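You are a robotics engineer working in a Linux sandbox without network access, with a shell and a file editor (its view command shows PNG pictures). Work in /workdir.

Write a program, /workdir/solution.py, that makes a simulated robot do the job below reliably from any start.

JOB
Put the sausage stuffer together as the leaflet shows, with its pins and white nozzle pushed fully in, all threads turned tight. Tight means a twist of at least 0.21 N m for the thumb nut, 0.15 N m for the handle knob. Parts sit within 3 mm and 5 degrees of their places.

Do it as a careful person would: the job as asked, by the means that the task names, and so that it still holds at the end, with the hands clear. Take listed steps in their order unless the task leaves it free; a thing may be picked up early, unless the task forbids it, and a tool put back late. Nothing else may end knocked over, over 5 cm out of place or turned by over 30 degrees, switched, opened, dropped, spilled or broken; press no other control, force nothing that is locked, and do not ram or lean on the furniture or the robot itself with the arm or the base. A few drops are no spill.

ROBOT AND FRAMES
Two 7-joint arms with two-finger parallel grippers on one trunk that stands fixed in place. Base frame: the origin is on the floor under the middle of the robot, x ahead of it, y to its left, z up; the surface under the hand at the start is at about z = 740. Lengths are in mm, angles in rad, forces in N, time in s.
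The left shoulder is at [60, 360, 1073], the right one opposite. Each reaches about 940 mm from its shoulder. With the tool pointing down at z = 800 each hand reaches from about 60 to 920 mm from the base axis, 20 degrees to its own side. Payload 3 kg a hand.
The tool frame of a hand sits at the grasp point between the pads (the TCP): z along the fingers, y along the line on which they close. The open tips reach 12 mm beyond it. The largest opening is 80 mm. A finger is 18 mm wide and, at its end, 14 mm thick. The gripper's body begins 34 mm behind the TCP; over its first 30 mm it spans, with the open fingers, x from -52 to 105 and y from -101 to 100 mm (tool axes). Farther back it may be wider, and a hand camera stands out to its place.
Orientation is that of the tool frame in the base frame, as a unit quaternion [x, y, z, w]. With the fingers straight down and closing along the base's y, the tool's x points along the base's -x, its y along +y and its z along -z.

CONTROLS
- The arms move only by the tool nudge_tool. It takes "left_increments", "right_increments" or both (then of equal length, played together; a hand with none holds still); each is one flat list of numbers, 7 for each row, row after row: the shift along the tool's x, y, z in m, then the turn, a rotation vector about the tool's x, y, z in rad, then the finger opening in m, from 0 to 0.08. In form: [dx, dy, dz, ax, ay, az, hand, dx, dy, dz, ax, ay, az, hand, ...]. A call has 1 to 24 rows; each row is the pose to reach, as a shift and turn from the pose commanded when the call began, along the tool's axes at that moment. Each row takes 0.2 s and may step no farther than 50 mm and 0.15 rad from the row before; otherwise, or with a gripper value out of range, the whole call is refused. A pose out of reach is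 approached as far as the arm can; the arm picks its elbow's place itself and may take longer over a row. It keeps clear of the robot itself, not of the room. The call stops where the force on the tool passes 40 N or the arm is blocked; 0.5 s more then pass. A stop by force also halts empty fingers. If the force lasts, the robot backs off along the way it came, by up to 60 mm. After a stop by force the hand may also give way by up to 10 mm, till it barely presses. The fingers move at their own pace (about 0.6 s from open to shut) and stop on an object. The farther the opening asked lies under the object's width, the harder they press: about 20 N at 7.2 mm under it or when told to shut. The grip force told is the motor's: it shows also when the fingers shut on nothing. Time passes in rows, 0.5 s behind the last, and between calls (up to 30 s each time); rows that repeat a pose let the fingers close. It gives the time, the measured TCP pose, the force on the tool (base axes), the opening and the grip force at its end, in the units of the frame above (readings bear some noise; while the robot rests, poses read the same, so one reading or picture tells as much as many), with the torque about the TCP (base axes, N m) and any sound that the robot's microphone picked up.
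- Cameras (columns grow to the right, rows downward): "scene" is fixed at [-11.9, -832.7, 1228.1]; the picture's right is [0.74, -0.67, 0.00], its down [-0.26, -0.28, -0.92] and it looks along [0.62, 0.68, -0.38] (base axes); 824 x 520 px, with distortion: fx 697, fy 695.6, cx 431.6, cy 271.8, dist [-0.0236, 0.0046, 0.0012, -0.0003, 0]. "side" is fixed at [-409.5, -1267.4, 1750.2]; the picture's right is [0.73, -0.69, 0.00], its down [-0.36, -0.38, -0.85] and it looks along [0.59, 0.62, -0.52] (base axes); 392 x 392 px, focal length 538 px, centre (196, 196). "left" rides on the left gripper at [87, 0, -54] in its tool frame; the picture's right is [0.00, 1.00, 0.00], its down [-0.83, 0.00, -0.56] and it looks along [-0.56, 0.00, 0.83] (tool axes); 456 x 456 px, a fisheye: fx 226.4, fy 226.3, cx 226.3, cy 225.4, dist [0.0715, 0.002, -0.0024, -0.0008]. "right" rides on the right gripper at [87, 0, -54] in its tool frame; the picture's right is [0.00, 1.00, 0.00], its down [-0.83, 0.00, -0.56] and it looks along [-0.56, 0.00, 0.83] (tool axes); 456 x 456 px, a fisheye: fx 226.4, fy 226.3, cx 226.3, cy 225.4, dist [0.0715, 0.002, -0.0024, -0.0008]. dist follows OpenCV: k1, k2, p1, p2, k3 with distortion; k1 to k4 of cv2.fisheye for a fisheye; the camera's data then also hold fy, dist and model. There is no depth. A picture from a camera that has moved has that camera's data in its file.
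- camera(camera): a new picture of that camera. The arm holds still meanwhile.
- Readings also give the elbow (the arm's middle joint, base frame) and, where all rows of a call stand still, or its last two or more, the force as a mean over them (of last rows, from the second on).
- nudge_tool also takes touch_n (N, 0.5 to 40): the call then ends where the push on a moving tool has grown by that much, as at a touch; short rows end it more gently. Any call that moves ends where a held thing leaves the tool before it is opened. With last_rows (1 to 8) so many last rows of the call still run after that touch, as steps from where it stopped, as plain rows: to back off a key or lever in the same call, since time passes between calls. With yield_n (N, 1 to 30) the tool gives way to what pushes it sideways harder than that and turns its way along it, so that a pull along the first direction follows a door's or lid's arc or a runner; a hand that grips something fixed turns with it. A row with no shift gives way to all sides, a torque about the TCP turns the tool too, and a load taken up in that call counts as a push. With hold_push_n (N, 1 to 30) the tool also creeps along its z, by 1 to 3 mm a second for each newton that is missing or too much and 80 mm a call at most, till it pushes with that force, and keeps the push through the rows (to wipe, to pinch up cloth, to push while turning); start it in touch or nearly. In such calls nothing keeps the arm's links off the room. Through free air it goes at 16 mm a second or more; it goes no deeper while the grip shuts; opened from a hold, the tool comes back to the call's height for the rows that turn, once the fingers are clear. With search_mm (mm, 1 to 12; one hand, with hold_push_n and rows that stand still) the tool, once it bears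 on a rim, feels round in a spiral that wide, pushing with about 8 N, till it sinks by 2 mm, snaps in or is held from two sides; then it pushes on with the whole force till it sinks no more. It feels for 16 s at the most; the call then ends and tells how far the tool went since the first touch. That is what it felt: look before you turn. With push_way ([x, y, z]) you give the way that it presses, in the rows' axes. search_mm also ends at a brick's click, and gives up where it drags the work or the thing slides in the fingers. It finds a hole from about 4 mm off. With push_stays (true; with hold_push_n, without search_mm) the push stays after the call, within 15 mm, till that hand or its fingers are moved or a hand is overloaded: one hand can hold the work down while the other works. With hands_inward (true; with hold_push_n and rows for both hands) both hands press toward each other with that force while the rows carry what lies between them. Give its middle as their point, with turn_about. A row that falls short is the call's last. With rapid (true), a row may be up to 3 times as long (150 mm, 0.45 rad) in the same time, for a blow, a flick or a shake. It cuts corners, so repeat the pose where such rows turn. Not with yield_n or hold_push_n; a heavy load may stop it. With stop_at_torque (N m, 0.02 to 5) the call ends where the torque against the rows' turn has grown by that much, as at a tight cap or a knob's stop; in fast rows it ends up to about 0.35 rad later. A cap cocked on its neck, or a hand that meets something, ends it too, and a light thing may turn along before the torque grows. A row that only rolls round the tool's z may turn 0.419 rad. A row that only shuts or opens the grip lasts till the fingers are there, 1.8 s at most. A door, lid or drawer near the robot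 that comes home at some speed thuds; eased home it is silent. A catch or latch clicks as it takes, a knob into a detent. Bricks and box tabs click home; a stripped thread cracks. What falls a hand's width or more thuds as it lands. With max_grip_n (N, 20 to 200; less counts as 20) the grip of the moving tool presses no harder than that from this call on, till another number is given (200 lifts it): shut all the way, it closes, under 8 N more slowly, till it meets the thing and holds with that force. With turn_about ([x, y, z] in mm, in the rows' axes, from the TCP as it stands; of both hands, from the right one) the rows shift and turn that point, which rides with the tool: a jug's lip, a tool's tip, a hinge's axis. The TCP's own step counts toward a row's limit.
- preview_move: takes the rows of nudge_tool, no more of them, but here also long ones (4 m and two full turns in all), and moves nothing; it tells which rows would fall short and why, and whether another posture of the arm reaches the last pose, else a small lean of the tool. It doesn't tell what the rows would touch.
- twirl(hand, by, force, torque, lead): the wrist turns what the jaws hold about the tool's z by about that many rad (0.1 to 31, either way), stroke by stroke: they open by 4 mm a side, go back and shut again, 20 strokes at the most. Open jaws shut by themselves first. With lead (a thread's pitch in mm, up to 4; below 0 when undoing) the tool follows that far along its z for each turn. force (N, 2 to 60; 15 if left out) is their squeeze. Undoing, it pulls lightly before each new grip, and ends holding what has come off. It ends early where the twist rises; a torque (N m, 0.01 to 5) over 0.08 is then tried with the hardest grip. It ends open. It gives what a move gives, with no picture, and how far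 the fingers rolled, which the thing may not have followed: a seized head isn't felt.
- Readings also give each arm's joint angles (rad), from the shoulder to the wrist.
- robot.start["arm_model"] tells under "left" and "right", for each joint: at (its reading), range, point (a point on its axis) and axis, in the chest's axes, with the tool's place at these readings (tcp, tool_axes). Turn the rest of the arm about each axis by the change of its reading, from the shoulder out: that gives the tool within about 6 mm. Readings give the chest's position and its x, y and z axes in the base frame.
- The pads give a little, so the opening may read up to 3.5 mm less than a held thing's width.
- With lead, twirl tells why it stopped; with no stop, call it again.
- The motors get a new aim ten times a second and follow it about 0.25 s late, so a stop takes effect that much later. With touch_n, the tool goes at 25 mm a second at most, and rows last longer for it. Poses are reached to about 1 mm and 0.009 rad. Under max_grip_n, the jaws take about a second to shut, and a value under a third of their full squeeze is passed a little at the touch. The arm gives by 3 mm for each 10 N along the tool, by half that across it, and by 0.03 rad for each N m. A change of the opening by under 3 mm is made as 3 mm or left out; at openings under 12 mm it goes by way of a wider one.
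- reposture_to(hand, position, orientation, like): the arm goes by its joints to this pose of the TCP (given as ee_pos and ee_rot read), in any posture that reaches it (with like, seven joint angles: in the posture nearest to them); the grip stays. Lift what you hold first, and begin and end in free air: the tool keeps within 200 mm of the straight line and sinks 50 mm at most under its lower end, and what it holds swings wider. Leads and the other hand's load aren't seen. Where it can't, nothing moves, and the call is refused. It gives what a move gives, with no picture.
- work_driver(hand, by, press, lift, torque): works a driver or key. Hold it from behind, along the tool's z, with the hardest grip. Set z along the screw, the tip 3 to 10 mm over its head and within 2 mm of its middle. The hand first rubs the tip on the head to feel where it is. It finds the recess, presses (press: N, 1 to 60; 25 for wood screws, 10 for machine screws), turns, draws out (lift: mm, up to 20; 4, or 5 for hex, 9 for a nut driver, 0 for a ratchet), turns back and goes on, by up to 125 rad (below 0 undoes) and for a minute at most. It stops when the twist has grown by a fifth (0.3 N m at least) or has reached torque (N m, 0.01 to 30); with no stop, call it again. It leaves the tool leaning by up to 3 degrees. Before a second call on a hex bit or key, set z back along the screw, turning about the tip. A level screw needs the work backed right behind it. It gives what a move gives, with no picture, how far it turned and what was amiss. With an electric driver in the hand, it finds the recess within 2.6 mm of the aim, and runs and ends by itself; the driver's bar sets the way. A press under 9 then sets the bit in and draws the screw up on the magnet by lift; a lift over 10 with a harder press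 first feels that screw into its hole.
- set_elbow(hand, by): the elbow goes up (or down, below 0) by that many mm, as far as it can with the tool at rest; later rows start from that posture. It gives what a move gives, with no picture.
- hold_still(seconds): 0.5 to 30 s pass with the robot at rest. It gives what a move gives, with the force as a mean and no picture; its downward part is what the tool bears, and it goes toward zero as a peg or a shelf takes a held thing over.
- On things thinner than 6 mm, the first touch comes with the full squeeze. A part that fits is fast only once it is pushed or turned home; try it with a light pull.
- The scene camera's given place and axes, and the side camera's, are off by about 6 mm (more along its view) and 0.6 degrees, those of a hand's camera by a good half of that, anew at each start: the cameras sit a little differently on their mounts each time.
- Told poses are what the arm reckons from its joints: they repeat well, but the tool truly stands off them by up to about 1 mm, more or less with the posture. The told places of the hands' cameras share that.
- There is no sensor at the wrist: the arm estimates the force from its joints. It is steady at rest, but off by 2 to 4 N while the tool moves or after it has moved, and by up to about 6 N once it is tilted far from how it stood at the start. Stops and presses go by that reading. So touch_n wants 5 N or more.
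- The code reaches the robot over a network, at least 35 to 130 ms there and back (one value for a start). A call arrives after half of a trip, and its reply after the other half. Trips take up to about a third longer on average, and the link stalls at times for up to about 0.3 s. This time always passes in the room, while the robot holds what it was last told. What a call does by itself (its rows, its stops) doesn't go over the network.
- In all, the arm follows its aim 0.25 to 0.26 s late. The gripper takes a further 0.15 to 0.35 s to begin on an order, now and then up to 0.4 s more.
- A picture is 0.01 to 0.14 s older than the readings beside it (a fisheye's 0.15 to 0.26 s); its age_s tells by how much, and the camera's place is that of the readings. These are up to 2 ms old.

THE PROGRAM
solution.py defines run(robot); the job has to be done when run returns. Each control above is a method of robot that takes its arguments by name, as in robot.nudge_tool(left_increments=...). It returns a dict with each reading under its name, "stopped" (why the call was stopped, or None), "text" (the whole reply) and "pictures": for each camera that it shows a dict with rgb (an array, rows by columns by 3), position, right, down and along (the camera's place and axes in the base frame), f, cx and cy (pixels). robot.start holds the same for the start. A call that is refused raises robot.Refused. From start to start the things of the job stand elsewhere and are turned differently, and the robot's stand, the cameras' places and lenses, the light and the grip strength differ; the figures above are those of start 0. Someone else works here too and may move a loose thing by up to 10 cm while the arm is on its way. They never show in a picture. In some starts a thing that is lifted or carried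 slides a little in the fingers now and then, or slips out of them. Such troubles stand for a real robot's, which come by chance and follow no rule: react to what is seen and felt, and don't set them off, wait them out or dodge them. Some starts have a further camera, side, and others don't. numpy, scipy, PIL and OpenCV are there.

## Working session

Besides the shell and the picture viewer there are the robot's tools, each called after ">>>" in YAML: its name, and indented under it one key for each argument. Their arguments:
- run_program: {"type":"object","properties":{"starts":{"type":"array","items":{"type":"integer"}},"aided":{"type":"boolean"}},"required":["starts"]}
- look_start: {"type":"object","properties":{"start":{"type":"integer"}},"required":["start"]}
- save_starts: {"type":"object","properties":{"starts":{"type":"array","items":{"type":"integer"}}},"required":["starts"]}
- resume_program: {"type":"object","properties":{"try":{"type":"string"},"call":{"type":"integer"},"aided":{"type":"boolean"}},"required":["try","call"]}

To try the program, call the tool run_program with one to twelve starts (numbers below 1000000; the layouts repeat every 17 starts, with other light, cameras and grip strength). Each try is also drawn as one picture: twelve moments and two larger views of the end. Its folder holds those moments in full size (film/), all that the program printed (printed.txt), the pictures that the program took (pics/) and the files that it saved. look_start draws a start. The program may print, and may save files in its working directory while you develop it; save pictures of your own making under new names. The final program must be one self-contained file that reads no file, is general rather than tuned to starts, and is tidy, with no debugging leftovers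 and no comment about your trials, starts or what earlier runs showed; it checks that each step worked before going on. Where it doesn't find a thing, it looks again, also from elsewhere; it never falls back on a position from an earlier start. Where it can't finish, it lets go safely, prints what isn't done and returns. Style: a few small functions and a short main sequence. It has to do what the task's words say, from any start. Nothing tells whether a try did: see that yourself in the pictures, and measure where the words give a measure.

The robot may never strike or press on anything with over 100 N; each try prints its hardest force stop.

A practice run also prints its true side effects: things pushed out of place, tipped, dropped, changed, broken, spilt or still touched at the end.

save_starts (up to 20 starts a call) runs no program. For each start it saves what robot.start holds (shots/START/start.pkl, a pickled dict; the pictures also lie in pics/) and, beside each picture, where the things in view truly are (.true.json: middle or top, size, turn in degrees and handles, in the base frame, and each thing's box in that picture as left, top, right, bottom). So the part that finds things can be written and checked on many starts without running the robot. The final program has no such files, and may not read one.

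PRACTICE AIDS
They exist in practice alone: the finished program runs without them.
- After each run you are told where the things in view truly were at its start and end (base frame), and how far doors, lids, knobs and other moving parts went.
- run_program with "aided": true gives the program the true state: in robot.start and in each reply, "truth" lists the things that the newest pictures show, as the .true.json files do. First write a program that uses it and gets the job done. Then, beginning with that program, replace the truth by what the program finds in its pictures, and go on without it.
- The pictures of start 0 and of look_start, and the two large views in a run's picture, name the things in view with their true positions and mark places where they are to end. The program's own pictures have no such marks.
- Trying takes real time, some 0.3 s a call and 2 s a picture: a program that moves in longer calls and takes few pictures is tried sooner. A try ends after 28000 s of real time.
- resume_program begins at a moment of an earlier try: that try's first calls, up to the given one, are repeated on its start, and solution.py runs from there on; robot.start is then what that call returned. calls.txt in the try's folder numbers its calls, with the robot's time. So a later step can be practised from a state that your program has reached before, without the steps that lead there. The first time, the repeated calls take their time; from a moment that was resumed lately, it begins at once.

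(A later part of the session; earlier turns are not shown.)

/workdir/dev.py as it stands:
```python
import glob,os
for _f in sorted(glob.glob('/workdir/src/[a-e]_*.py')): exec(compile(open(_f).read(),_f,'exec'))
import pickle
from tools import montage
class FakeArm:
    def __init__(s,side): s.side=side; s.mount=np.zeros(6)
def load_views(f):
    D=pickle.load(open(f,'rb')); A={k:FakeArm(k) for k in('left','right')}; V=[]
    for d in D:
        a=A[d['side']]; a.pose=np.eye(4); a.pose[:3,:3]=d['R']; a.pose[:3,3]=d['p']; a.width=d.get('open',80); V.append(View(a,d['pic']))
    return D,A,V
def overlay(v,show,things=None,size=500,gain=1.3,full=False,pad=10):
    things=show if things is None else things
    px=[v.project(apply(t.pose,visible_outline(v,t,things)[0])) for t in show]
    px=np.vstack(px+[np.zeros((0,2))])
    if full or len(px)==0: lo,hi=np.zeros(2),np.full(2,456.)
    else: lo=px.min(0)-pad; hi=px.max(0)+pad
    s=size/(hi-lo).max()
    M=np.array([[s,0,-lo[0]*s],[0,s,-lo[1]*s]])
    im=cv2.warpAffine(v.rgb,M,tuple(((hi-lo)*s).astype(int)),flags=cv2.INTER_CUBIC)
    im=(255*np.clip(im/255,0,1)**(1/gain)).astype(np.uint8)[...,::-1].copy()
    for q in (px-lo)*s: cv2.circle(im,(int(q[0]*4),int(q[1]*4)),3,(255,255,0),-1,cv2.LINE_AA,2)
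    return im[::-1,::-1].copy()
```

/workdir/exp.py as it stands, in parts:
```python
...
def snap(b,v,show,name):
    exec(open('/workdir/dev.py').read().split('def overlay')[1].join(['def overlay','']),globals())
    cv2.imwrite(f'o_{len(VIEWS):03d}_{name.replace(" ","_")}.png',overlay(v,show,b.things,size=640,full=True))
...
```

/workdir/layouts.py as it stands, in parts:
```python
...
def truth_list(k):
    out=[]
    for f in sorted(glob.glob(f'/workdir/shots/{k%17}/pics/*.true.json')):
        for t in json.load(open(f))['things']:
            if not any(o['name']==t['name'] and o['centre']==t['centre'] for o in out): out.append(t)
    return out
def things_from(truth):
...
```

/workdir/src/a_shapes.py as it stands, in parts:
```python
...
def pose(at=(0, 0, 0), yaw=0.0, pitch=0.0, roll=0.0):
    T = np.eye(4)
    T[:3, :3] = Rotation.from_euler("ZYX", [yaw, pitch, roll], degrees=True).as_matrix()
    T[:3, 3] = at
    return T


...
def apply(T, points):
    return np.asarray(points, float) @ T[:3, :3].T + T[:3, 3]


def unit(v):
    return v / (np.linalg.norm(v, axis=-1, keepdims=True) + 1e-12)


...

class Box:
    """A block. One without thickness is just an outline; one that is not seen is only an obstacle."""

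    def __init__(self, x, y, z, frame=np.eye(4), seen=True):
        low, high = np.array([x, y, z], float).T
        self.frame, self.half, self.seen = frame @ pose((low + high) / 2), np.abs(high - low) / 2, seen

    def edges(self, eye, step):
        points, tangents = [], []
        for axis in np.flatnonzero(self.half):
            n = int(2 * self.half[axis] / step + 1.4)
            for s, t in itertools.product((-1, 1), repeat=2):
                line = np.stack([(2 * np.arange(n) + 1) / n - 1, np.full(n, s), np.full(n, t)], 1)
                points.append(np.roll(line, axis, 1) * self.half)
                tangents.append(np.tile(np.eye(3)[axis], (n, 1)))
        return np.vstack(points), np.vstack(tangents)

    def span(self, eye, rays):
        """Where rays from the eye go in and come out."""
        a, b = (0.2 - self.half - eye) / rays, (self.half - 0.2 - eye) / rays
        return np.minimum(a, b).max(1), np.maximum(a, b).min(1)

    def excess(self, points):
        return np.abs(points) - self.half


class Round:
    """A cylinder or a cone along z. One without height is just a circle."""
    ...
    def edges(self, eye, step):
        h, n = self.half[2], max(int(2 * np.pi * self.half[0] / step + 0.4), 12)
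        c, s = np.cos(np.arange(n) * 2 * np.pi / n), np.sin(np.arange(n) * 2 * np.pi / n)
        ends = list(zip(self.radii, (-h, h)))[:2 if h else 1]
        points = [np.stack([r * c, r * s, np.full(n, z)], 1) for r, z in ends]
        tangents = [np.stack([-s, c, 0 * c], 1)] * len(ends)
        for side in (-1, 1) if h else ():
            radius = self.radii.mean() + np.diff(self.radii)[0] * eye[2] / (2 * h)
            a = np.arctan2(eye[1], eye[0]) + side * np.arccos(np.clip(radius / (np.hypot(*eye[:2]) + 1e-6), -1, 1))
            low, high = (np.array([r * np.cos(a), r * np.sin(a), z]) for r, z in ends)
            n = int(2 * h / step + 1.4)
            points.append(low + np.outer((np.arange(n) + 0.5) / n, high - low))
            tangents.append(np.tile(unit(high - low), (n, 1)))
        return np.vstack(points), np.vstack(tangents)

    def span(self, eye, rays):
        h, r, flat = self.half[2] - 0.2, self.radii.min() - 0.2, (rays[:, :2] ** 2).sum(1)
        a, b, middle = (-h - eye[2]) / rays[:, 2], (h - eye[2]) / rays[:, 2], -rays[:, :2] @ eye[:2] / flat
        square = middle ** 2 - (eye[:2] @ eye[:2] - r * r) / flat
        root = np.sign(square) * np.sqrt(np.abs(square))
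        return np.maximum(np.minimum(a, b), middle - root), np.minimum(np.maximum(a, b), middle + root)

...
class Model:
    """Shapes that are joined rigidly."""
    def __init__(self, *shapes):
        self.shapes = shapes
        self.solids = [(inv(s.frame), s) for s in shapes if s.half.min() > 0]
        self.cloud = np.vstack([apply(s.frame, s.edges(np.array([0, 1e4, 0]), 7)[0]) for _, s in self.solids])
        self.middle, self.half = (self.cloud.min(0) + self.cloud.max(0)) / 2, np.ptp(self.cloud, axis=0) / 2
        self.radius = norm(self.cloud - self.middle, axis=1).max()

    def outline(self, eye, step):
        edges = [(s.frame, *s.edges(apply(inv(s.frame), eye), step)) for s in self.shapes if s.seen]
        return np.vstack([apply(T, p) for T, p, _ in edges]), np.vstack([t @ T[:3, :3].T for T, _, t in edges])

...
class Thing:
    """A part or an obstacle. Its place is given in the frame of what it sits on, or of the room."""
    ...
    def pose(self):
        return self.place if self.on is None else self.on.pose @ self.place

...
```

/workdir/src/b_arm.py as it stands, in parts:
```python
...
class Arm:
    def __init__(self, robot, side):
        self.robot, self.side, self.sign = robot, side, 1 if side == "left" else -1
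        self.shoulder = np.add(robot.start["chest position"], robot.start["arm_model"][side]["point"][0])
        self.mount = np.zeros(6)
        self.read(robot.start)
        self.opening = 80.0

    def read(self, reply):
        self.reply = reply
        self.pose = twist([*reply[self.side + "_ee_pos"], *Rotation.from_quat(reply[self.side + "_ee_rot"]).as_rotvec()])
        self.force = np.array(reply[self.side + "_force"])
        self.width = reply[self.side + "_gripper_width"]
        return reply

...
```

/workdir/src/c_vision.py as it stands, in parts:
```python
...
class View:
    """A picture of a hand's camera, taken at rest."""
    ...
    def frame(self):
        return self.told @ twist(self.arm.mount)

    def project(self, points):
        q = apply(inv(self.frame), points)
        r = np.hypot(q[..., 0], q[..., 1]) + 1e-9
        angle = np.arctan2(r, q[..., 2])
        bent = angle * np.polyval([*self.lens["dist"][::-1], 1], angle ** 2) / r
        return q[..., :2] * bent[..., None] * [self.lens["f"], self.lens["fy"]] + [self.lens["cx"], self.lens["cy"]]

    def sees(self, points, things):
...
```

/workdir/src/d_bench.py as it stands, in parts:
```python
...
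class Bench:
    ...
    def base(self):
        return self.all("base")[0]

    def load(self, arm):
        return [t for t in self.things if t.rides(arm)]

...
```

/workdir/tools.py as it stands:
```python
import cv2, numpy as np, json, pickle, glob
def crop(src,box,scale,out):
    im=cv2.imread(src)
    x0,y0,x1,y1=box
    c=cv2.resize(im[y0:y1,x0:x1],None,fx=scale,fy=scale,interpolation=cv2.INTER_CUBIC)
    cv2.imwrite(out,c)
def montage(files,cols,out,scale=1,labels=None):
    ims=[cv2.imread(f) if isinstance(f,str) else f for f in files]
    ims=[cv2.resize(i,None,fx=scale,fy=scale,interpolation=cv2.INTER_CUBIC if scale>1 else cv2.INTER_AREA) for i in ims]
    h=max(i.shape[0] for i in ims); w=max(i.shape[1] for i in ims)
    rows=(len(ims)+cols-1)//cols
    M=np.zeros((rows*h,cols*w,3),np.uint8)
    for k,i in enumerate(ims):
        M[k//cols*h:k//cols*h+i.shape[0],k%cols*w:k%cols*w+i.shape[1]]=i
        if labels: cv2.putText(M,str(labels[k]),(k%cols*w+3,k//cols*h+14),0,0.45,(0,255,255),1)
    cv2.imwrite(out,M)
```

View /workdir/v/a.png

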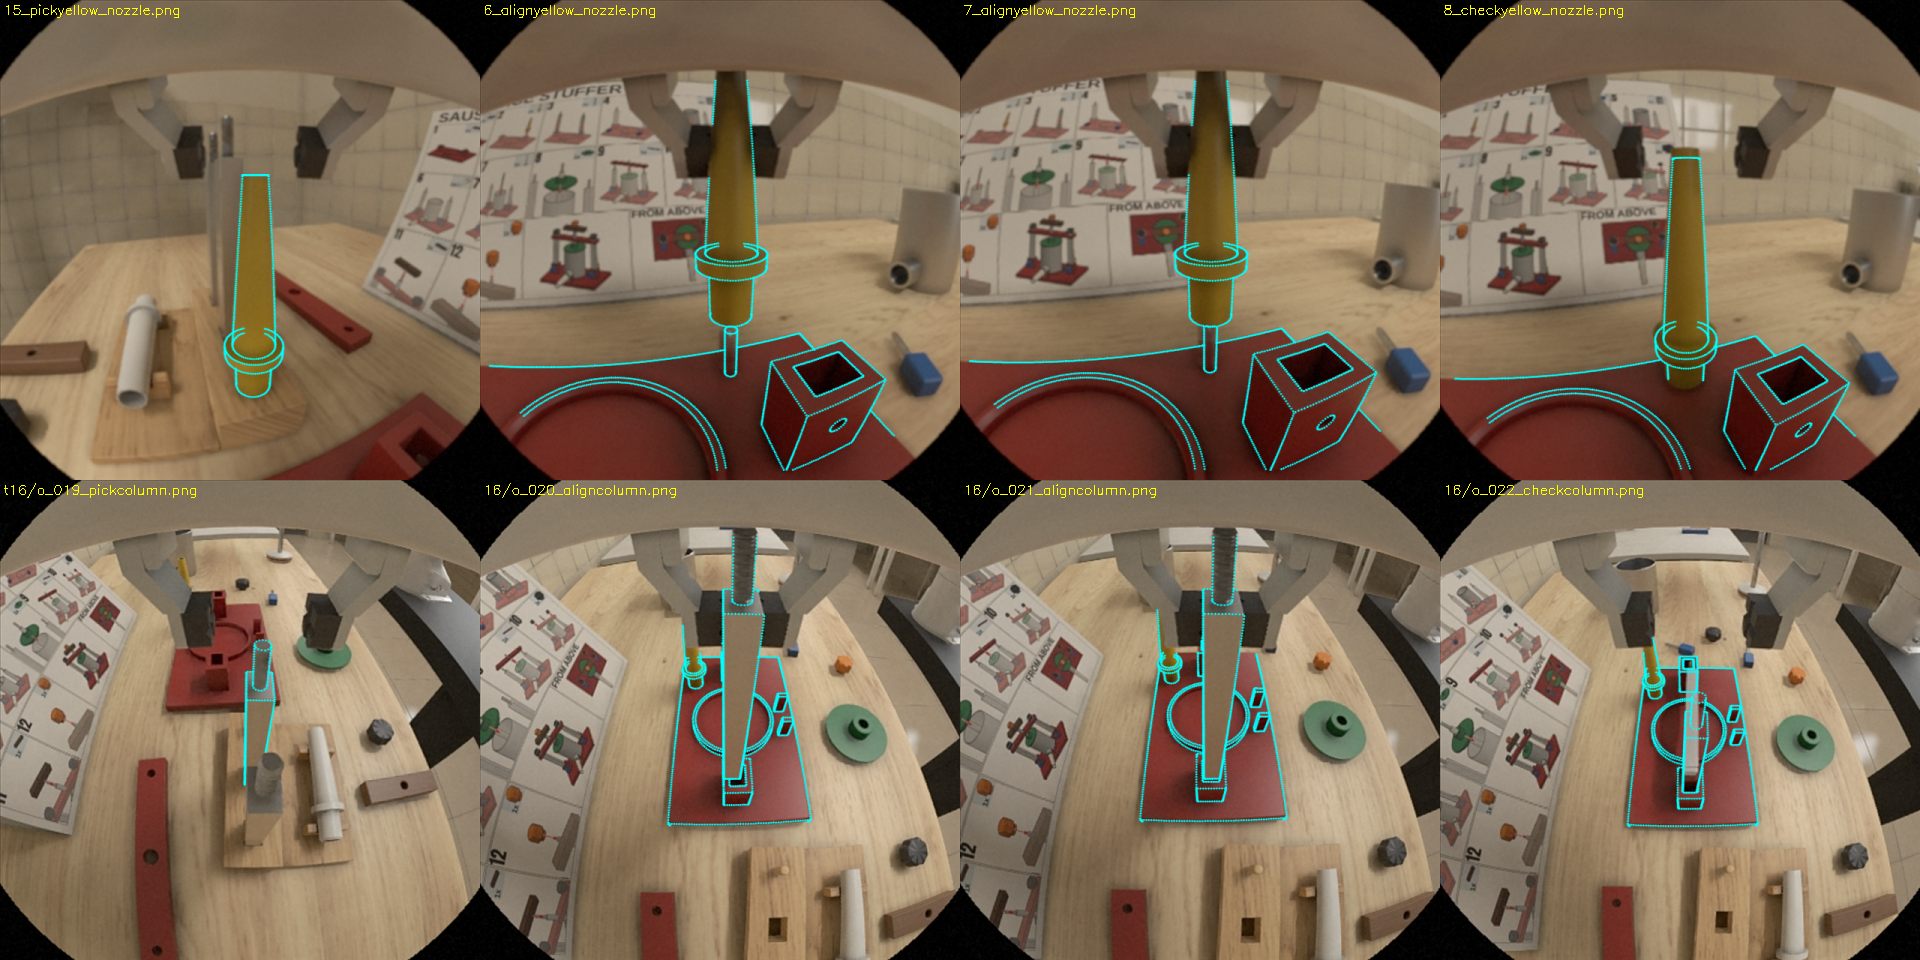

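```bash
cd /workdir && ls runs/008_start16/pics | head -60; cat dims.py | head -80; sed -n 95,125p runs/008_start16/calls.txt | cut -c1-200
```

```text
000_left.json
000_left.png
000_right.json
000_right.png
000_scene.json
000_scene.png
000_side.json
000_side.png
005_left.json
005_left.png
009_left.json
009_left.png
012_left.json
012_left.png
017_left.json
017_left.png
021_left.json
021_left.png
024_left.json
024_left.png
029_right.json
029_right.png
033_right.json
033_right.png
036_right.json
036_right.png
040_right.json
040_right.png
045_right.json
045_right.png
049_right.json
049_right.png
052_right.json
052_right.png
056_right.json
056_right.png
060_right.json
060_right.png
071_right.json
071_right.png
075_right.json
075_right.png
086_right.json
086_right.png
091_left.json
091_left.png
102_left.json
102_left.png
107_left.json
107_left.png
118_left.json
118_left.png
122_left.json
122_left.png
133_left.json
133_left.png
139_left.json
139_left.png
149_left.json
149_left.png
from vis import *
import pickle
from tools import montage
def mkview(d,mounts):
    T=np.eye(4); T[:3,:3]=d['R']; T[:3,3]=d['p']
    return View(d['pic'],T,d.get('open',80),mounts[d['side']])
def offline(model,P,free,views,mounts=(),reaches=(8,6,4,3,2,1.5,1.5,1.2,1.2),step=2.0,extra=lambda P:[],prior=3.0,verbose=True,zmin=742.5):
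    """model(P)-> list of (T,shapes)"""
    P=dict(P); P0=dict(P)
    for reach in reaches:
        obs=[]
        sc=model(P)
        for v in views:
            for i,(T,sh) in enumerate(sc):
                eye=apply(inv(T),v.frame()[:3,3]); p,t=outline(sh,eye,step)
                ok=v.sees(apply(T,p),sc+extra(P))&(apply(T,p)[:,2]>zmin)
                if ok.sum()<3: continue
                f,n,g=find_edges(v,apply(T,p[ok]),t[ok]@T[:3,:3].T,reach)
                obs.append((v,i,eye,ok,f,n,np.clip(g/12,0,1)**2))
        def res():
            sc=model(P); out=[]
            for v,i,eye,ok,f,n,w in obs:
                T,sh=sc[i]; p,_=outline(sh,eye,step)
                if len(p)!=len(ok): out.append(np.zeros(len(f))+np.nan); continue
                out.append(((v.project(apply(T,p[ok]))-f)*n).sum(1))
            return np.concatenate(out)
        w0=np.concatenate([o[-1] for o in obs]); r=res(); J=[]
        for k in free:
            P[k]+=1e-4; J.append((res()-r)/1e-4); P[k]-=1e-4
        pr=[1/prior]*len(free); pv=[P[k]-P0[k] for k in free]
        for m in mounts:
            for j in range(6):
                m[j]+=1e-6; J.append((res()-r)/1e-6); m[j]-=1e-6
                pr.append(1/3 if j<3 else 1/0.006); pv.append(m[j])
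        J=np.nan_to_num(np.array(J).T); pr=np.array(pr); pv=np.array(pv); d=np.zeros(len(pr))
        for it in range(8):
            e=r+J@d; w=w0/(1+(e/(reach*0.3))**2)**2
            H=J.T@(J*w[:,None])+np.diag(pr**2)
            d=-np.linalg.solve(H,J.T@(w*r)+pr**2*pv)
        for k,x in zip(free,d): P[k]+=x
        for j,m in enumerate(mounts): m+=d[len(free)+6*j:len(free)+6*j+6]
    sd=np.sqrt(np.diag(np.linalg.inv(H)))*0.5
    if verbose:
        print('rms',np.sqrt((w*e*e).sum()/w.sum()).round(3),'inl',(w.sum()/w0.sum()).round(2),' '.join(f'{k}={P[k]:.2f}({s:.2f})' for k,s in zip(free,sd)))
        for m in mounts: print('mount',m[:3].round(2),np.degrees(m[3:]).round(3))
    return P
def overlay(v,sc,s=4,size=None,others=(),step=1.5,gain=1.4,center=None):
    pts=[]
    for T,sh in sc:
        p,_=outline(sh,apply(inv(T),v.frame()[:3,3]),step); p=apply(T,p); pts.append(v.project(p[v.sees(p,list(sc)+list(others))]))
    px=np.vstack(pts)
    if len(px)==0: return np.zeros((50,50,3),np.uint8)
    lo=px.min(0)-8; hi=px.max(0)+8
    if size: s=size/(hi-lo).max()
    M=np.array([[s,0,-lo[0]*s],[0,s,-lo[1]*s]])
    im=cv2.warpAffine(v.rgb,M,tuple(((hi-lo)*s).astype(int)),flags=cv2.INTER_CUBIC)
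    im=(255*np.clip(im/255,0,1)**(1/gain)).astype(np.uint8)[...,::-1].copy()
    for q in (px-lo)*s: cv2.circle(im,(int(q[0]*4),int(q[1]*4)),3,(255,255,0),-1,cv2.LINE_AA,2)
    return im[::-1,::-1].copy()
ALONG_Y=pose(roll=-90)
95 161.6 s nudge_tool
96 163.1 s nudge_tool
97 164.2 s hold_still
98 164.6 s camera
99 169.1 s nudge_tool
100 170.3 s hold_still
101 170.3 s camera
102 171.3 s nudge_tool
103 172.8 s nudge_tool
104 174.4 s nudge_tool
105 175.5 s hold_still
106 177.1 s nudge_tool
107 178.2 s hold_still
108 182.8 s nudge_tool
109 185.0 s nudge_tool
110 186.2 s hold_still
111 186.3 s camera
112 187.3 s nudge_tool
113 188.1 s nudge_tool
114 188.8 s nudge_tool
115 190.0 s hold_still
116 190.1 s camera
117 191.1 s nudge_tool
118 191.9 s nudge_tool
119 192.7 s nudge_tool
120 193.8 s nudge_tool
121 199.4 s nudge_tool
122 200.8 s nudge_tool
123 202.1 s nudge_tool
124 203.2 s hold_still
125 203.3 s camera
```

```bash
cd /workdir && python -c "
import cv2,glob,numpy as np
from tools import *
f=sorted(glob.glob('runs/008_start16/pics/*right.png'))
im=cv2.imread(f[-3])[::-1,::-1]
im=(255*(im/255.)**0.7).astype(np.uint8)
cv2.imwrite('v/a.png',cv2.resize(im[270:456,120:420],None,fx=5,fy=5,interpolation=cv2.INTER_CUBIC)); print(f[-3])"
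```

```text
runs/008_start16/pics/071_right.png
```

View /workdir/v/a.png

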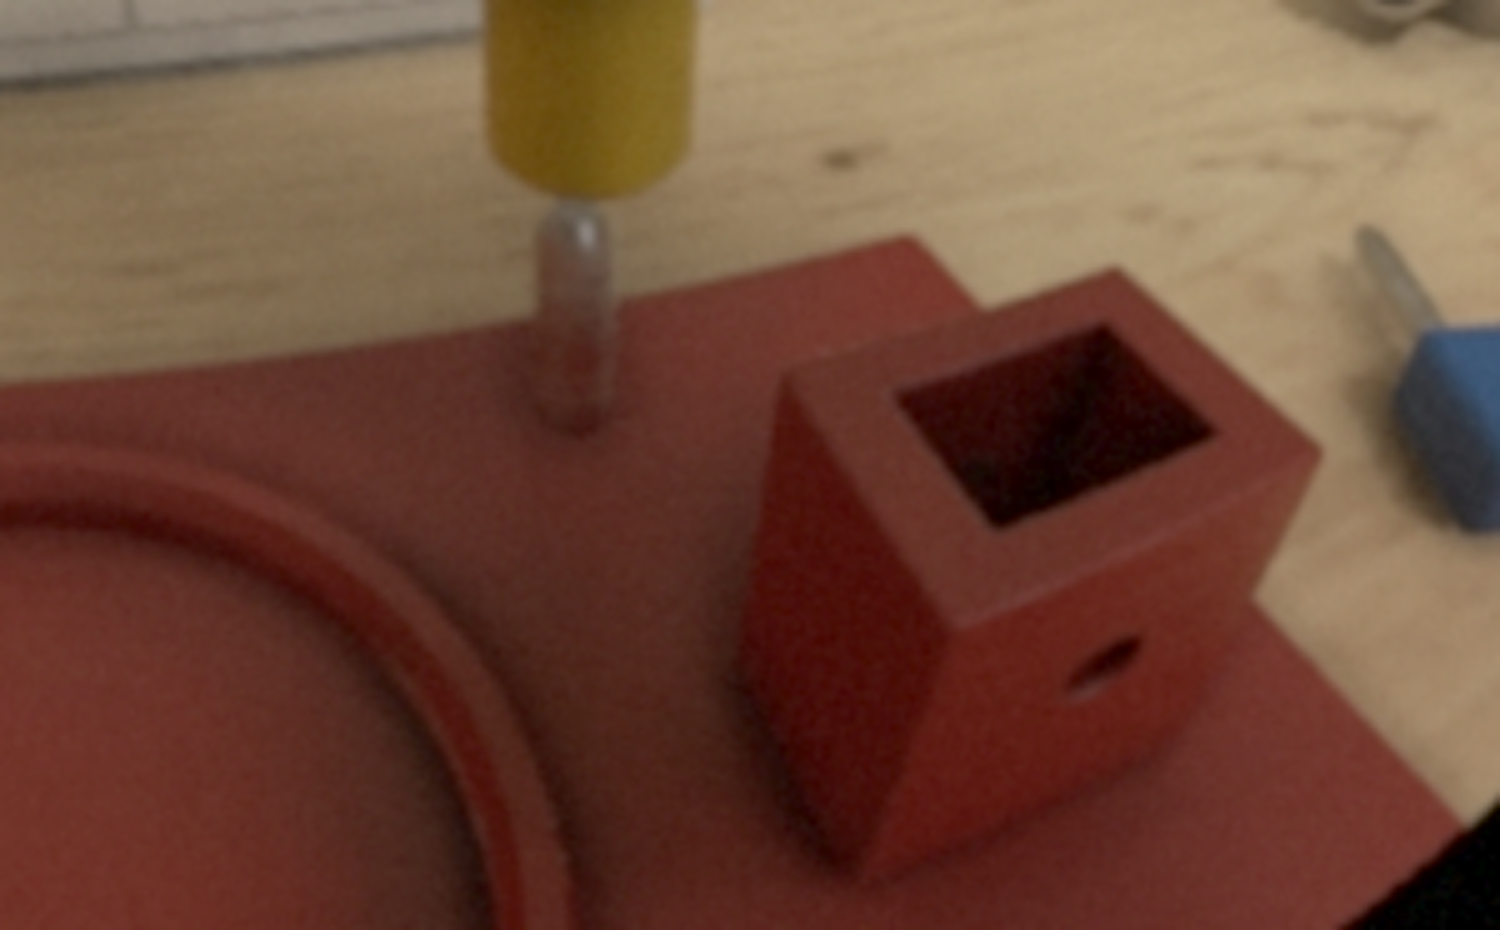

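```bash
cd /workdir && cat runs/008_start16/pics/071_right.json; cat > sfm.py <<'E'
exec(open('/workdir/dev.py').read())
import json,scipy.sparse as sp
np.set_printoptions(precision=2,suppress=True,linewidth=200)
NOM=np.eye(4); NOM[:3,:3]=np.array([[0,1,0],[-.827,0,-.562],[-.562,0,.827]]).T; NOM[:3,3]=[87,0,-54]
def run_view(f,arm,opening=80):
    j=json.load(open(f[:-4]+'.json')); j['rgb']=cv2.imread(f)[...,::-1].copy()
    for k in('position','right','down','along'): j[k]=np.array(j[k])
    arm.pose=np.eye(4); arm.width=opening; v=View(arm,j); v.tool=v.told@inv(NOM); return v
class Own:
    def __init__(s,m): s.mount=m.copy()
def sfm(make,P,free,groups,reaches=(3,2,1.5,1.2,1.2),vs=(0.6,0.003),verbose=True):
    """groups: list of (views,T,others). each view has own mount; make(P)->Model"""
    P=dict(P); P0=dict(P); items=[(v,T,o) for V,T,o in groups for v in V]
    m0=[v.arm.mount.copy() for v,_,_ in items]
    for (v,_,_),m in zip(items,m0): v.arm=Own(m)
    for reach in reaches:
        M=make(P); Ms=[make({**P,k:P[k]+1e-4}) for k in free]; blocks=[]
        for v,T,o in items:
            th=Thing('base',T); th.model=M; eye=apply(inv(T),v.frame[:3,3]); st=max(norm(eye-M.middle)/110,1)
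            p,t=M.outline(eye,st); ok=v.sees(apply(T,p),[th]+o)&(apply(T,p)[:,2]>742.5)
            f,n,c=v.edges(apply(T,p[ok]),t[ok]@T[:3,:3].T,reach)
            res=lambda q:((v.project(apply(T,q[ok]))-f)*n).sum(1)
            r=res(p); A=[]
            for Mk in Ms:
                q=Mk.outline(eye,st)[0]; A.append((res(q)-r)/1e-4 if len(q)==len(p) else 0*r)
            B=[]
            for j in range(6):
                v.arm.mount[j]+=1e-5; B.append((res(p)-r)/1e-5); v.arm.mount[j]-=1e-5
            blocks.append((r,np.array(A).T,np.array(B).T,np.clip(c/12,0,1)**2))
        r=np.concatenate([b[0] for b in blocks]); w0=np.concatenate([b[3] for b in blocks])
        J=sp.hstack([sp.csr_matrix(np.vstack([b[1] for b in blocks])),sp.block_diag([b[2] for b in blocks])]).tocsr()
        pr=np.r_[[1/3]*len(free),np.tile([1/vs[0]]*3+[1/vs[1]]*3,len(items))]
        pv=np.r_[[P[k]-P0[k] for k in free],np.concatenate([v.arm.mount-m for (v,_,_),m in zip(items,m0)])]
        d=np.zeros(len(pr))
        for it in range(8):
            e=r+J@d; w=w0/(1+(e/(reach*0.3))**2)**2
            H=(J.T@J.multiply(w[:,None])).toarray()+np.diag(pr**2); d=-np.linalg.solve(H,J.T@(w*r)+pr**2*pv)
        for k,x in zip(free,d): P[k]+=x
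        for i,(v,_,_) in enumerate(items): v.arm.mount+=d[len(free)+6*i:len(free)+6*i+6]
    sd=np.sqrt(np.diag(inv(H)))*0.5
    print('rms',np.sqrt((w*e*e).sum()/w.sum()).round(3),'inl',(w.sum()/w0.sum()).round(3),' '.join(f'{k}={P[k]:.2f}({s:.2f})' for k,s in zip(free,sd)))
    if verbose:
        for (v,_,_),m in zip(items,m0): print('  ',(v.arm.mount-m)[:3],np.degrees((v.arm.mount-m)[3:]))
    return P
E
cat > t4.py <<'E'
exec(open('/workdir/sfm.py').read()); exec(open('/workdir/layouts.py').read())
def make(P):
    S=[Box((-P['px'],P['px']),(-P['pf'],P['pb']),(0,P['pz'])),Round(P['ro'],(P['sb'],P['rz'])),Round(P['ri'],(P['rz'],P['rz'])),Round(P['gr'],(P['sb'],P['gz']),(P['gx'],P['gy']))]
    for s in(-1,1):
        x=P['sx']*s
        S+=[Box((x-P['ox'],x+P['ox']),(-P['oy'],P['oy']),(P['sb'],P['sz'])),Box((x-P['ix'],x+P['ix']),(-P['iy'],P['iy']),(P['sz'],P['sz'])),Box((P['f0']*s,P['f1']*s),(-P['fa'],-P['fb']),(P['sb'],P['fz']))]
        S+=[Round(P['hr'],(y,y),(x,-P['hz']),ALONG_Y) for y in(-P['oy'],P['oy'])]
    return Model(*S)
P=dict(px=125,pf=78,pb=70,pz=15,ro=49,sb=15,rz=24,ri=45.8,gr=3.2,gz=45,gx=67.4,gy=50,sx=88,ox=16.8,oy=12.8,sz=56,ix=10.5,iy=7.5,f0=15.5,f1=21,fa=67,fb=55,fz=44,hr=3.5,hz=40)
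G=[]
D,A,V=load_views('D4.pkl'); T=things_from(truth_list(4)); base=[t for t in T if t.kind=='base'][0]
VV=V[0:7]+V[23:30]; fit(VV,{base:(3,3,0,0,0,2)},T,(10,7,4,3,2,1.5,1.2),list(A.values())); print([a.mount for a in A.values()])
G.append((VV,base.pose,[t for t in T if t is not base]))
A={k:FakeArm(k) for k in('left','right')}; T=things_from(truth_list(16)); base=[t for t in T if t.kind=='base'][0]
fs=sorted(glob.glob('runs/008_start16/pics/*t.png'))[2:]
VV=[run_view(f,A[f.split('_')[-1][:-4]]) for f in fs[:14]+fs[15:18]]; fit(VV,{base:(3,3,0,0,0,2)},T,(10,7,4,3,2,1.5,1.2),list(A.values())); print([a.mount for a in A.values()])
G.append((VV,base.pose,[t for t in T if t is not base]))
P=sfm(make,P,[k for k in P if k not in('sx','sz')],G,vs=(2,0.01))
E
python t4.py
```

```text
{"position": [598.0, -76.7, 858.3], "right": [0.2709, 0.9626, -0.0001], "down": [0.2676, -0.0753, 0.9606], "along": [0.9246, -0.2603, -0.278], "f": 226.4, "cx": 226.3, "cy": 225.4, "fy": 226.3, "dist": [0.0715, 0.002, -0.0024, -0.0008], "model": "fisheye", "age_s": 0.259}[array([ 2.91,  0.19, -5.1 , -0.  ,  0.  , -0.  ]), array([ 0.59,  1.43, -1.01,  0.01,  0.  , -0.  ])]
[array([ 5.86,  0.9 ,  6.26, -0.  ,  0.01, -0.01]), array([ 3.7 ,  1.2 ,  0.41, -0.  ,  0.  ,  0.  ])]
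rms 0.159 inl 0.585 px=124.74(0.03) pf=77.81(0.02) pb=69.75(0.03) pz=14.60(0.04) ro=48.86(0.01) sb=15.97(0.05) rz=24.25(0.03) ri=45.84(0.01) gr=3.12(0.03) gz=44.78(0.11) gx=67.48(0.05) gy=49.96(0.06) ox=16.75(0.01) oy=12.80(0.01) ix=10.56(0.01) iy=7.55(0.01) f0=15.44(0.03) f1=21.22(0.03) fa=66.88(0.04) fb=55.05(0.04) fz=43.95(0.08) hr=3.55(0.05) hz=40.34(0.08)
   [-0.17 -0.19  0.04] [-0.04  0.06  0.03]
   [-0.04 -0.62 -0.73] [-0.07  0.01 -0.11]
   [-0.43 -0.13 -0.21] [-0.09  0.14 -0.01]
   [-0.81  0.23  0.05] [-0.05  0.1  -0.04]
   [-0.09 -0.53 -0.11] [-0.1  -0.01  0.02]
   [-0.92 -1.08  0.13] [-0.13  0.12  0.04]
   [-0.16 -0.36  0.09] [-0.1   0.05  0.04]
   [ 0.64 -1.04  0.22] [-0.19 -0.13 -0.02]
   [ 0.77 -0.39  0.02] [-0.16 -0.36 -0.09]
   [ 0.75 -0.21  0.15] [-0.15 -0.25  0.11]
   [ 0.69 -0.36  0.2 ] [-0.16 -0.11  0.1 ]
   [ 0.72 -0.94  0.27] [-0.22 -0.19 -0.03]
   [ 0.3  -0.68  0.36] [-0.1   0.03  0.06]
   [ 0.76 -1.38  0.1 ] [-0.23 -0.15  0.02]
   [-0.78 -0.33  0.07] [-0.13  0.14  0.06]
   [-0.42 -0.84 -0.07] [-0.21  0.18  0.06]
   [-0.95 -0.4   0.33] [-0.07  0.21  0.1 ]
   [0.94 0.02 0.23] [-0.05 -0.14  0.02]
   [-0.23 -0.2   0.32] [-0.07  0.02  0.  ]
   [-0.76  0.15  0.  ] [-0.08  0.08  0.13]
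   [0.68 0.24 0.89] [ 0.02 -0.15 -0.16]
   [-0.02 -0.04 -0.62] [-0.02  0.06 -0.03]
   [1.03 0.47 0.47] [-0.05  0.17 -0.15]
   [0.48 0.72 1.93] [-0.28  0.29 -0.06]
   [-0.85 -0.31  0.79] [-0.23 -0.12 -0.11]
   [-1.37  0.42  1.25] [-0.3  -0.16 -0.12]
   [ 1.03 -0.25  0.7 ] [-0.   -0.19 -0.17]
   [-1.4  -0.01 -1.02] [-0.05  0.14 -0.05]
   [-0.46 -0.01 -0.48] [-0.23  0.22  0.18]
   [-0.4  -0.05 -0.49] [-0.2   0.24  0.17]
   [-0.53 -0.36 -0.6 ] [-0.23  0.21  0.16]
```

```bash
cd /workdir && python -c "
import cv2,glob,numpy as np
from tools import *
def z(f,b,s=5):
    im=cv2.imread(f)[::-1,::-1]; im=(255*(im/255.)**0.7).astype(np.uint8)
    return cv2.resize(im[b[1]:b[3],b[0]:b[2]],None,fx=s,fy=s,interpolation=cv2.INTER_CUBIC)
f=sorted(glob.glob('runs/008_start16/pics/*right.png'))
montage([z(f[2],(70,150,390,390),3),z(f[7],(70,110,390,350),3),z('runs/008_start16/pics/107_left.png',(160,220,320,340),6),z('runs/008_start16/pics/139_left.png',(160,220,320,340),6)],2,'v/a.png')"
```

```text
(no output)
```

View /workdir/v/a.png

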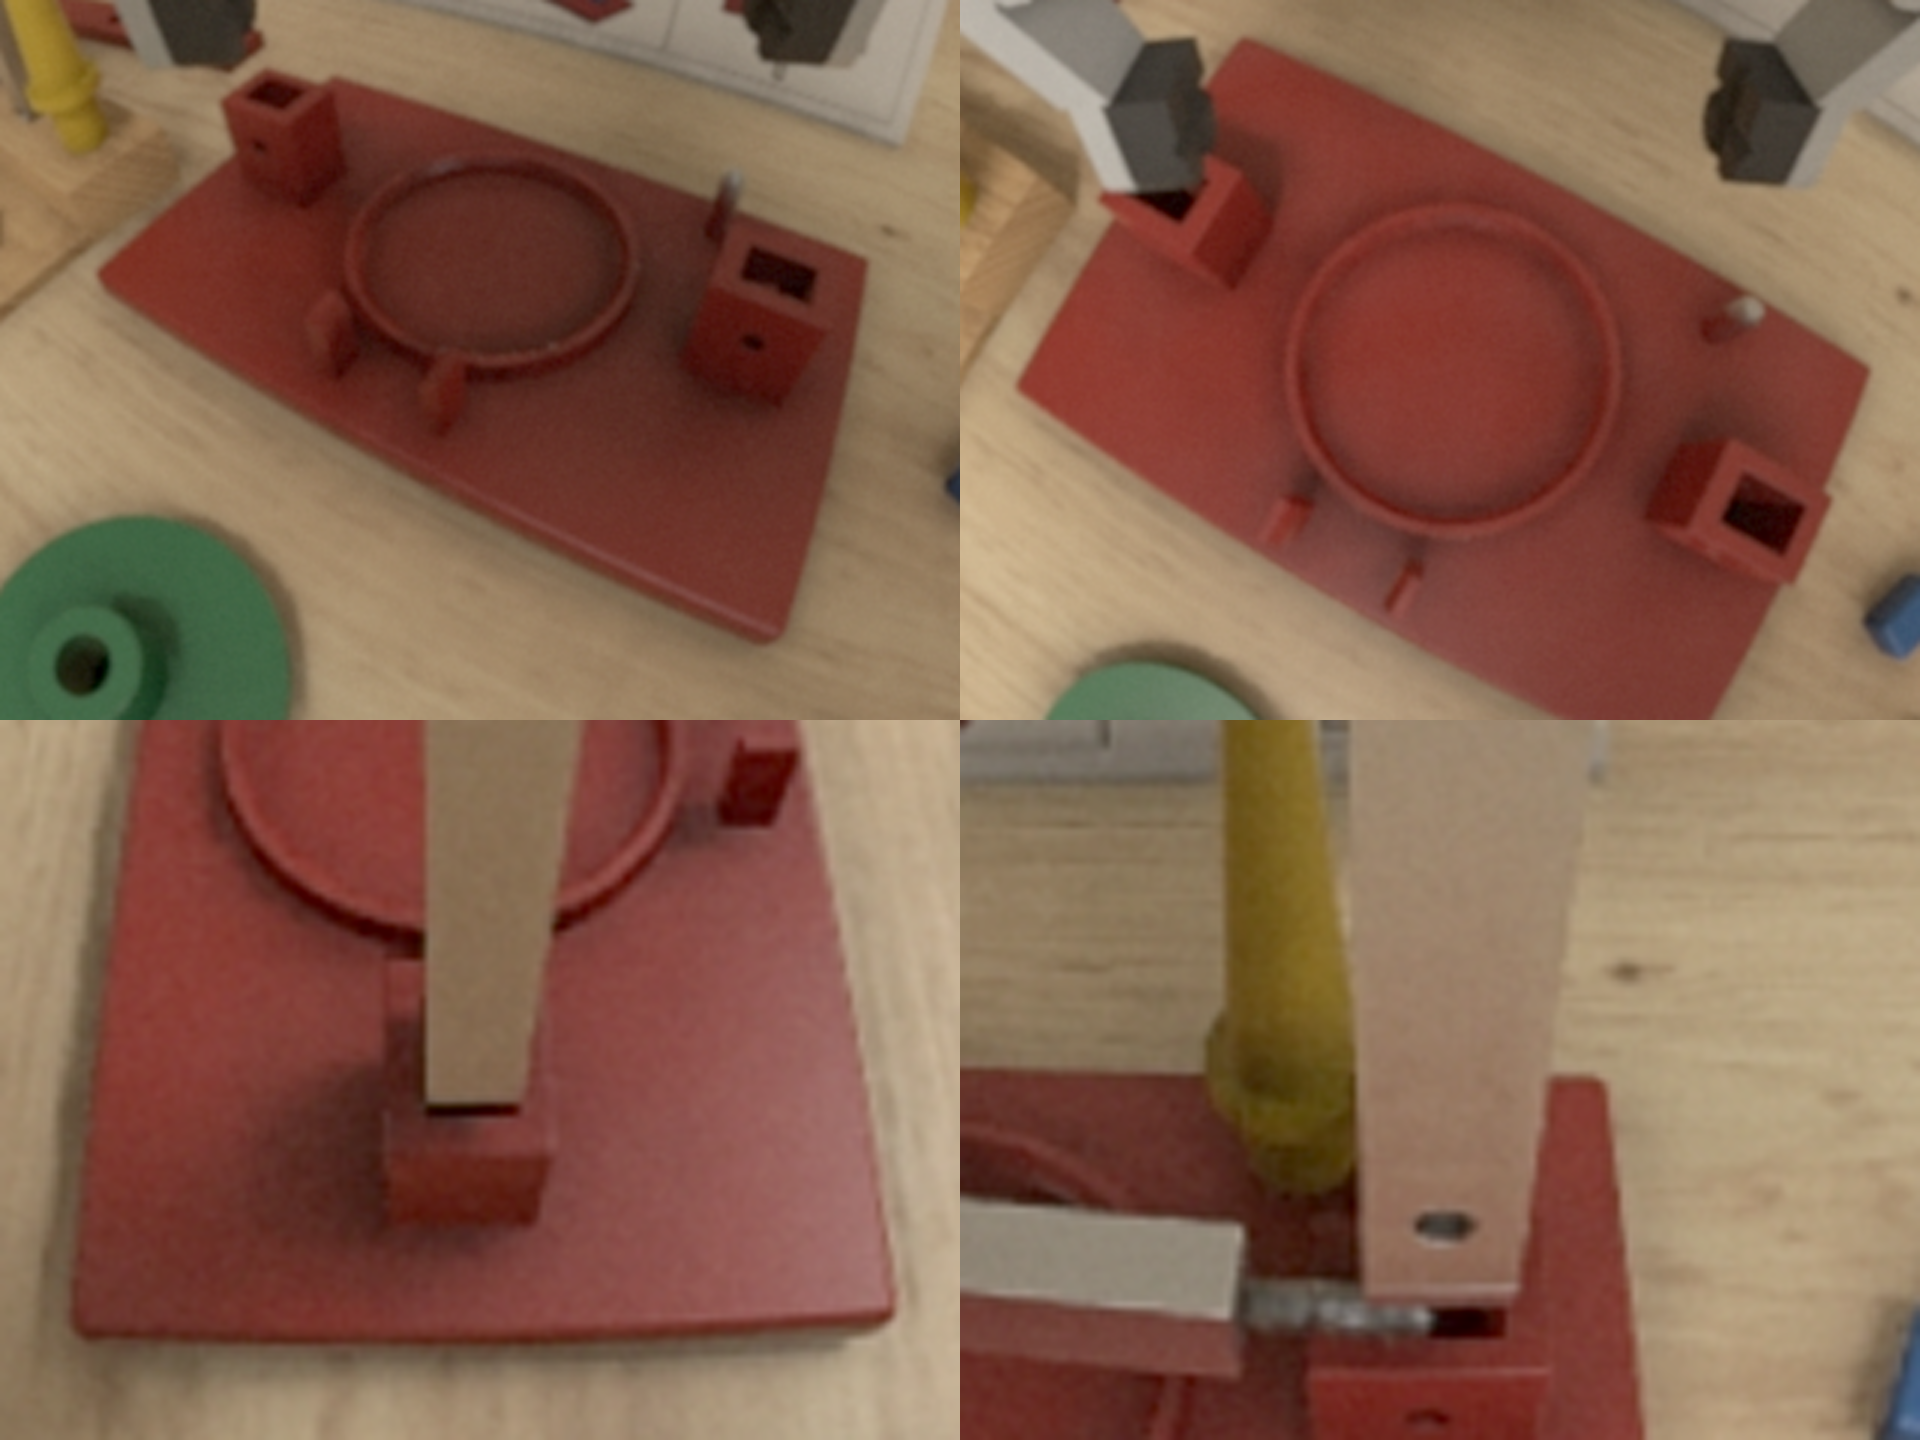

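```bash
cd /workdir && python - <<'E'
s=open('/workdir/src/a_shapes.py').read()
a=s.index('class Box:'); b=s.index('    def span(self, eye, rays):\n        """Where')
s=s[:a]+'''class Box:
    """A block, its edges rounded by the bevel. One without thickness is just an outline; one that is not seen
    is only an obstacle."""

    def __init__(self, x, y, z, frame=np.eye(4), seen=True, bevel=0.0):
        low, high = np.array([x, y, z], float).T
        self.frame, self.half, self.seen, self.bevel = frame @ pose((low + high) / 2), np.abs(high - low) / 2, seen, bevel

    def edges(self, eye, step):
        points, tangents = [np.zeros((0, 3))], [np.zeros((0, 3))]
        for axis, s, t in itertools.product(np.flatnonzero(self.half), (-1, 1), (-1, 1)):
            n, along, out = int(2 * self.half[axis] / step + 1.4), np.eye(3)[axis], np.roll([0, s, t], axis)
            line = (out + np.outer((2 * np.arange(n) + 1) / n - 1, along)) * (self.half - self.bevel)
            grazing = out if eye is None or not self.bevel else unit(np.cross(along, line[0] - eye))
            is_rim = abs(np.sign(grazing) @ out) == 2
            if is_rim or self.bevel < 1:
                points.append(line + self.bevel * out * (np.abs(grazing) if is_rim else 0.7))
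                tangents.append(np.tile(along, (n, 1)))
        return np.vstack(points), np.vstack(tangents)

'''+s[b:]
s=s.replace("a, b = (0.2 - self.half - eye) / rays, (self.half - 0.2 - eye) / rays","core = self.half - 0.2 - 0.31 * self.bevel\n        a, b = (-core - eye) / rays, (core - eye) / rays")
s=s.replace("s.edges(np.array([0, 1e4, 0]), 7)[0]","s.edges(None, 7)[0]")
s=s.replace("        for side in (-1, 1) if h else ():","        eye = np.array([0, 1e4, 0]) if eye is None else eye\n        for side in (-1, 1) if h else ():")
open('/workdir/src/a_shapes.py','w').write(s)
s=open('/workdir/t4.py').read()
s=s.replace("(0,P['pz']))","(0,P['pz']),bevel=P['bv'])").replace("(P['sb'],P['sz']))","(P['sb'],P['sz']),bevel=P['b2'])").replace("pz=15,","pz=16,bv=3,b2=0.6,").replace("sb=15","sb=16")
s=s.replace("vs=(2,0.01))","vs=(2,0.01),verbose=True)")
open('/workdir/t4.py','w').write(s)
E
python t4.py
```

```text
[array([ 2.91,  0.19, -5.1 , -0.  ,  0.  , -0.  ]), array([ 0.59,  1.43, -1.01,  0.01,  0.  , -0.  ])]
[array([ 5.86,  0.9 ,  6.26, -0.  ,  0.01, -0.01]), array([ 3.7 ,  1.2 ,  0.41, -0.  ,  0.  ,  0.  ])]
rms 0.154 inl 0.609 px=124.91(0.03) pf=77.90(0.03) pb=69.93(0.04) pz=16.28(0.08) bv=3.04(0.16) b2=0.26(0.06) ro=48.87(0.01) sb=15.90(0.06) rz=24.23(0.03) ri=45.84(0.01) gr=3.19(0.03) gz=44.87(0.11) gx=67.41(0.05) gy=50.02(0.06) ox=16.82(0.02) oy=12.87(0.02) ix=10.56(0.01) iy=7.56(0.01) f0=15.44(0.03) f1=21.21(0.03) fa=66.91(0.04) fb=55.03(0.04) fz=43.81(0.08) hr=3.54(0.05) hz=40.50(0.08)
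   [-0.09 -0.39  0.31] [-0.07  0.04  0.02]
   [-0.12 -0.98 -0.6 ] [-0.16  0.02 -0.11]
   [-0.24  0.04 -0.27] [-0.04  0.08 -0.05]
   [-0.69  0.16  0.18] [-0.06  0.07 -0.04]
   [-0.23 -0.2  -0.33] [-0.02  0.05  0.04]
   [-0.84 -0.76 -0.03] [-0.04  0.1   0.03]
   [-0.15 -0.5   0.36] [-0.13  0.05  0.03]
   [ 0.67 -1.21  0.49] [-0.22 -0.14 -0.02]
   [ 0.56 -0.46 -0.33] [-0.18 -0.3  -0.04]
   [ 0.69 -0.36  0.06] [-0.18 -0.21  0.08]
   [ 0.56 -0.51  0.29] [-0.2  -0.09  0.1 ]
   [ 1.1  -0.62  0.3 ] [-0.13 -0.28 -0.08]
   [ 0.52 -0.6   0.43] [-0.08 -0.02  0.03]
   [ 0.79 -1.63  0.37] [-0.29 -0.16  0.01]
   [-0.86 -0.56  0.06] [-0.19  0.16  0.08]
   [-0.46 -1.1   0.01] [-0.26  0.2   0.09]
   [-0.39 -0.9   0.33] [-0.17  0.11  0.13]
   [ 0.71  0.25 -0.01] [ 0.04 -0.08  0.  ]
   [-0.44 -0.17  0.41] [-0.06  0.07  0.02]
   [-0.67 -0.15  0.28] [-0.18  0.06  0.12]
   [0.56 0.26 1.09] [ 0.03 -0.13 -0.16]
   [-0.18 -0.41 -0.51] [-0.13  0.1  -0.07]
   [0.93 0.09 0.62] [-0.14  0.19 -0.14]
   [0.47 1.21 1.7 ] [-0.15  0.27 -0.14]
   [-0.96  0.16  0.58] [-0.09 -0.11 -0.14]
   [-1.23  0.33  1.32] [-0.31 -0.19 -0.12]
   [ 0.97 -0.22  0.87] [ 0.01 -0.17 -0.16]
   [-1.2  -0.43 -0.61] [-0.19  0.1  -0.04]
   [-0.64 -0.15 -0.53] [-0.32  0.28  0.23]
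   [-0.57 -0.17 -0.59] [-0.29  0.31  0.24]
   [-0.65 -0.44 -0.65] [-0.28  0.26  0.21]
```

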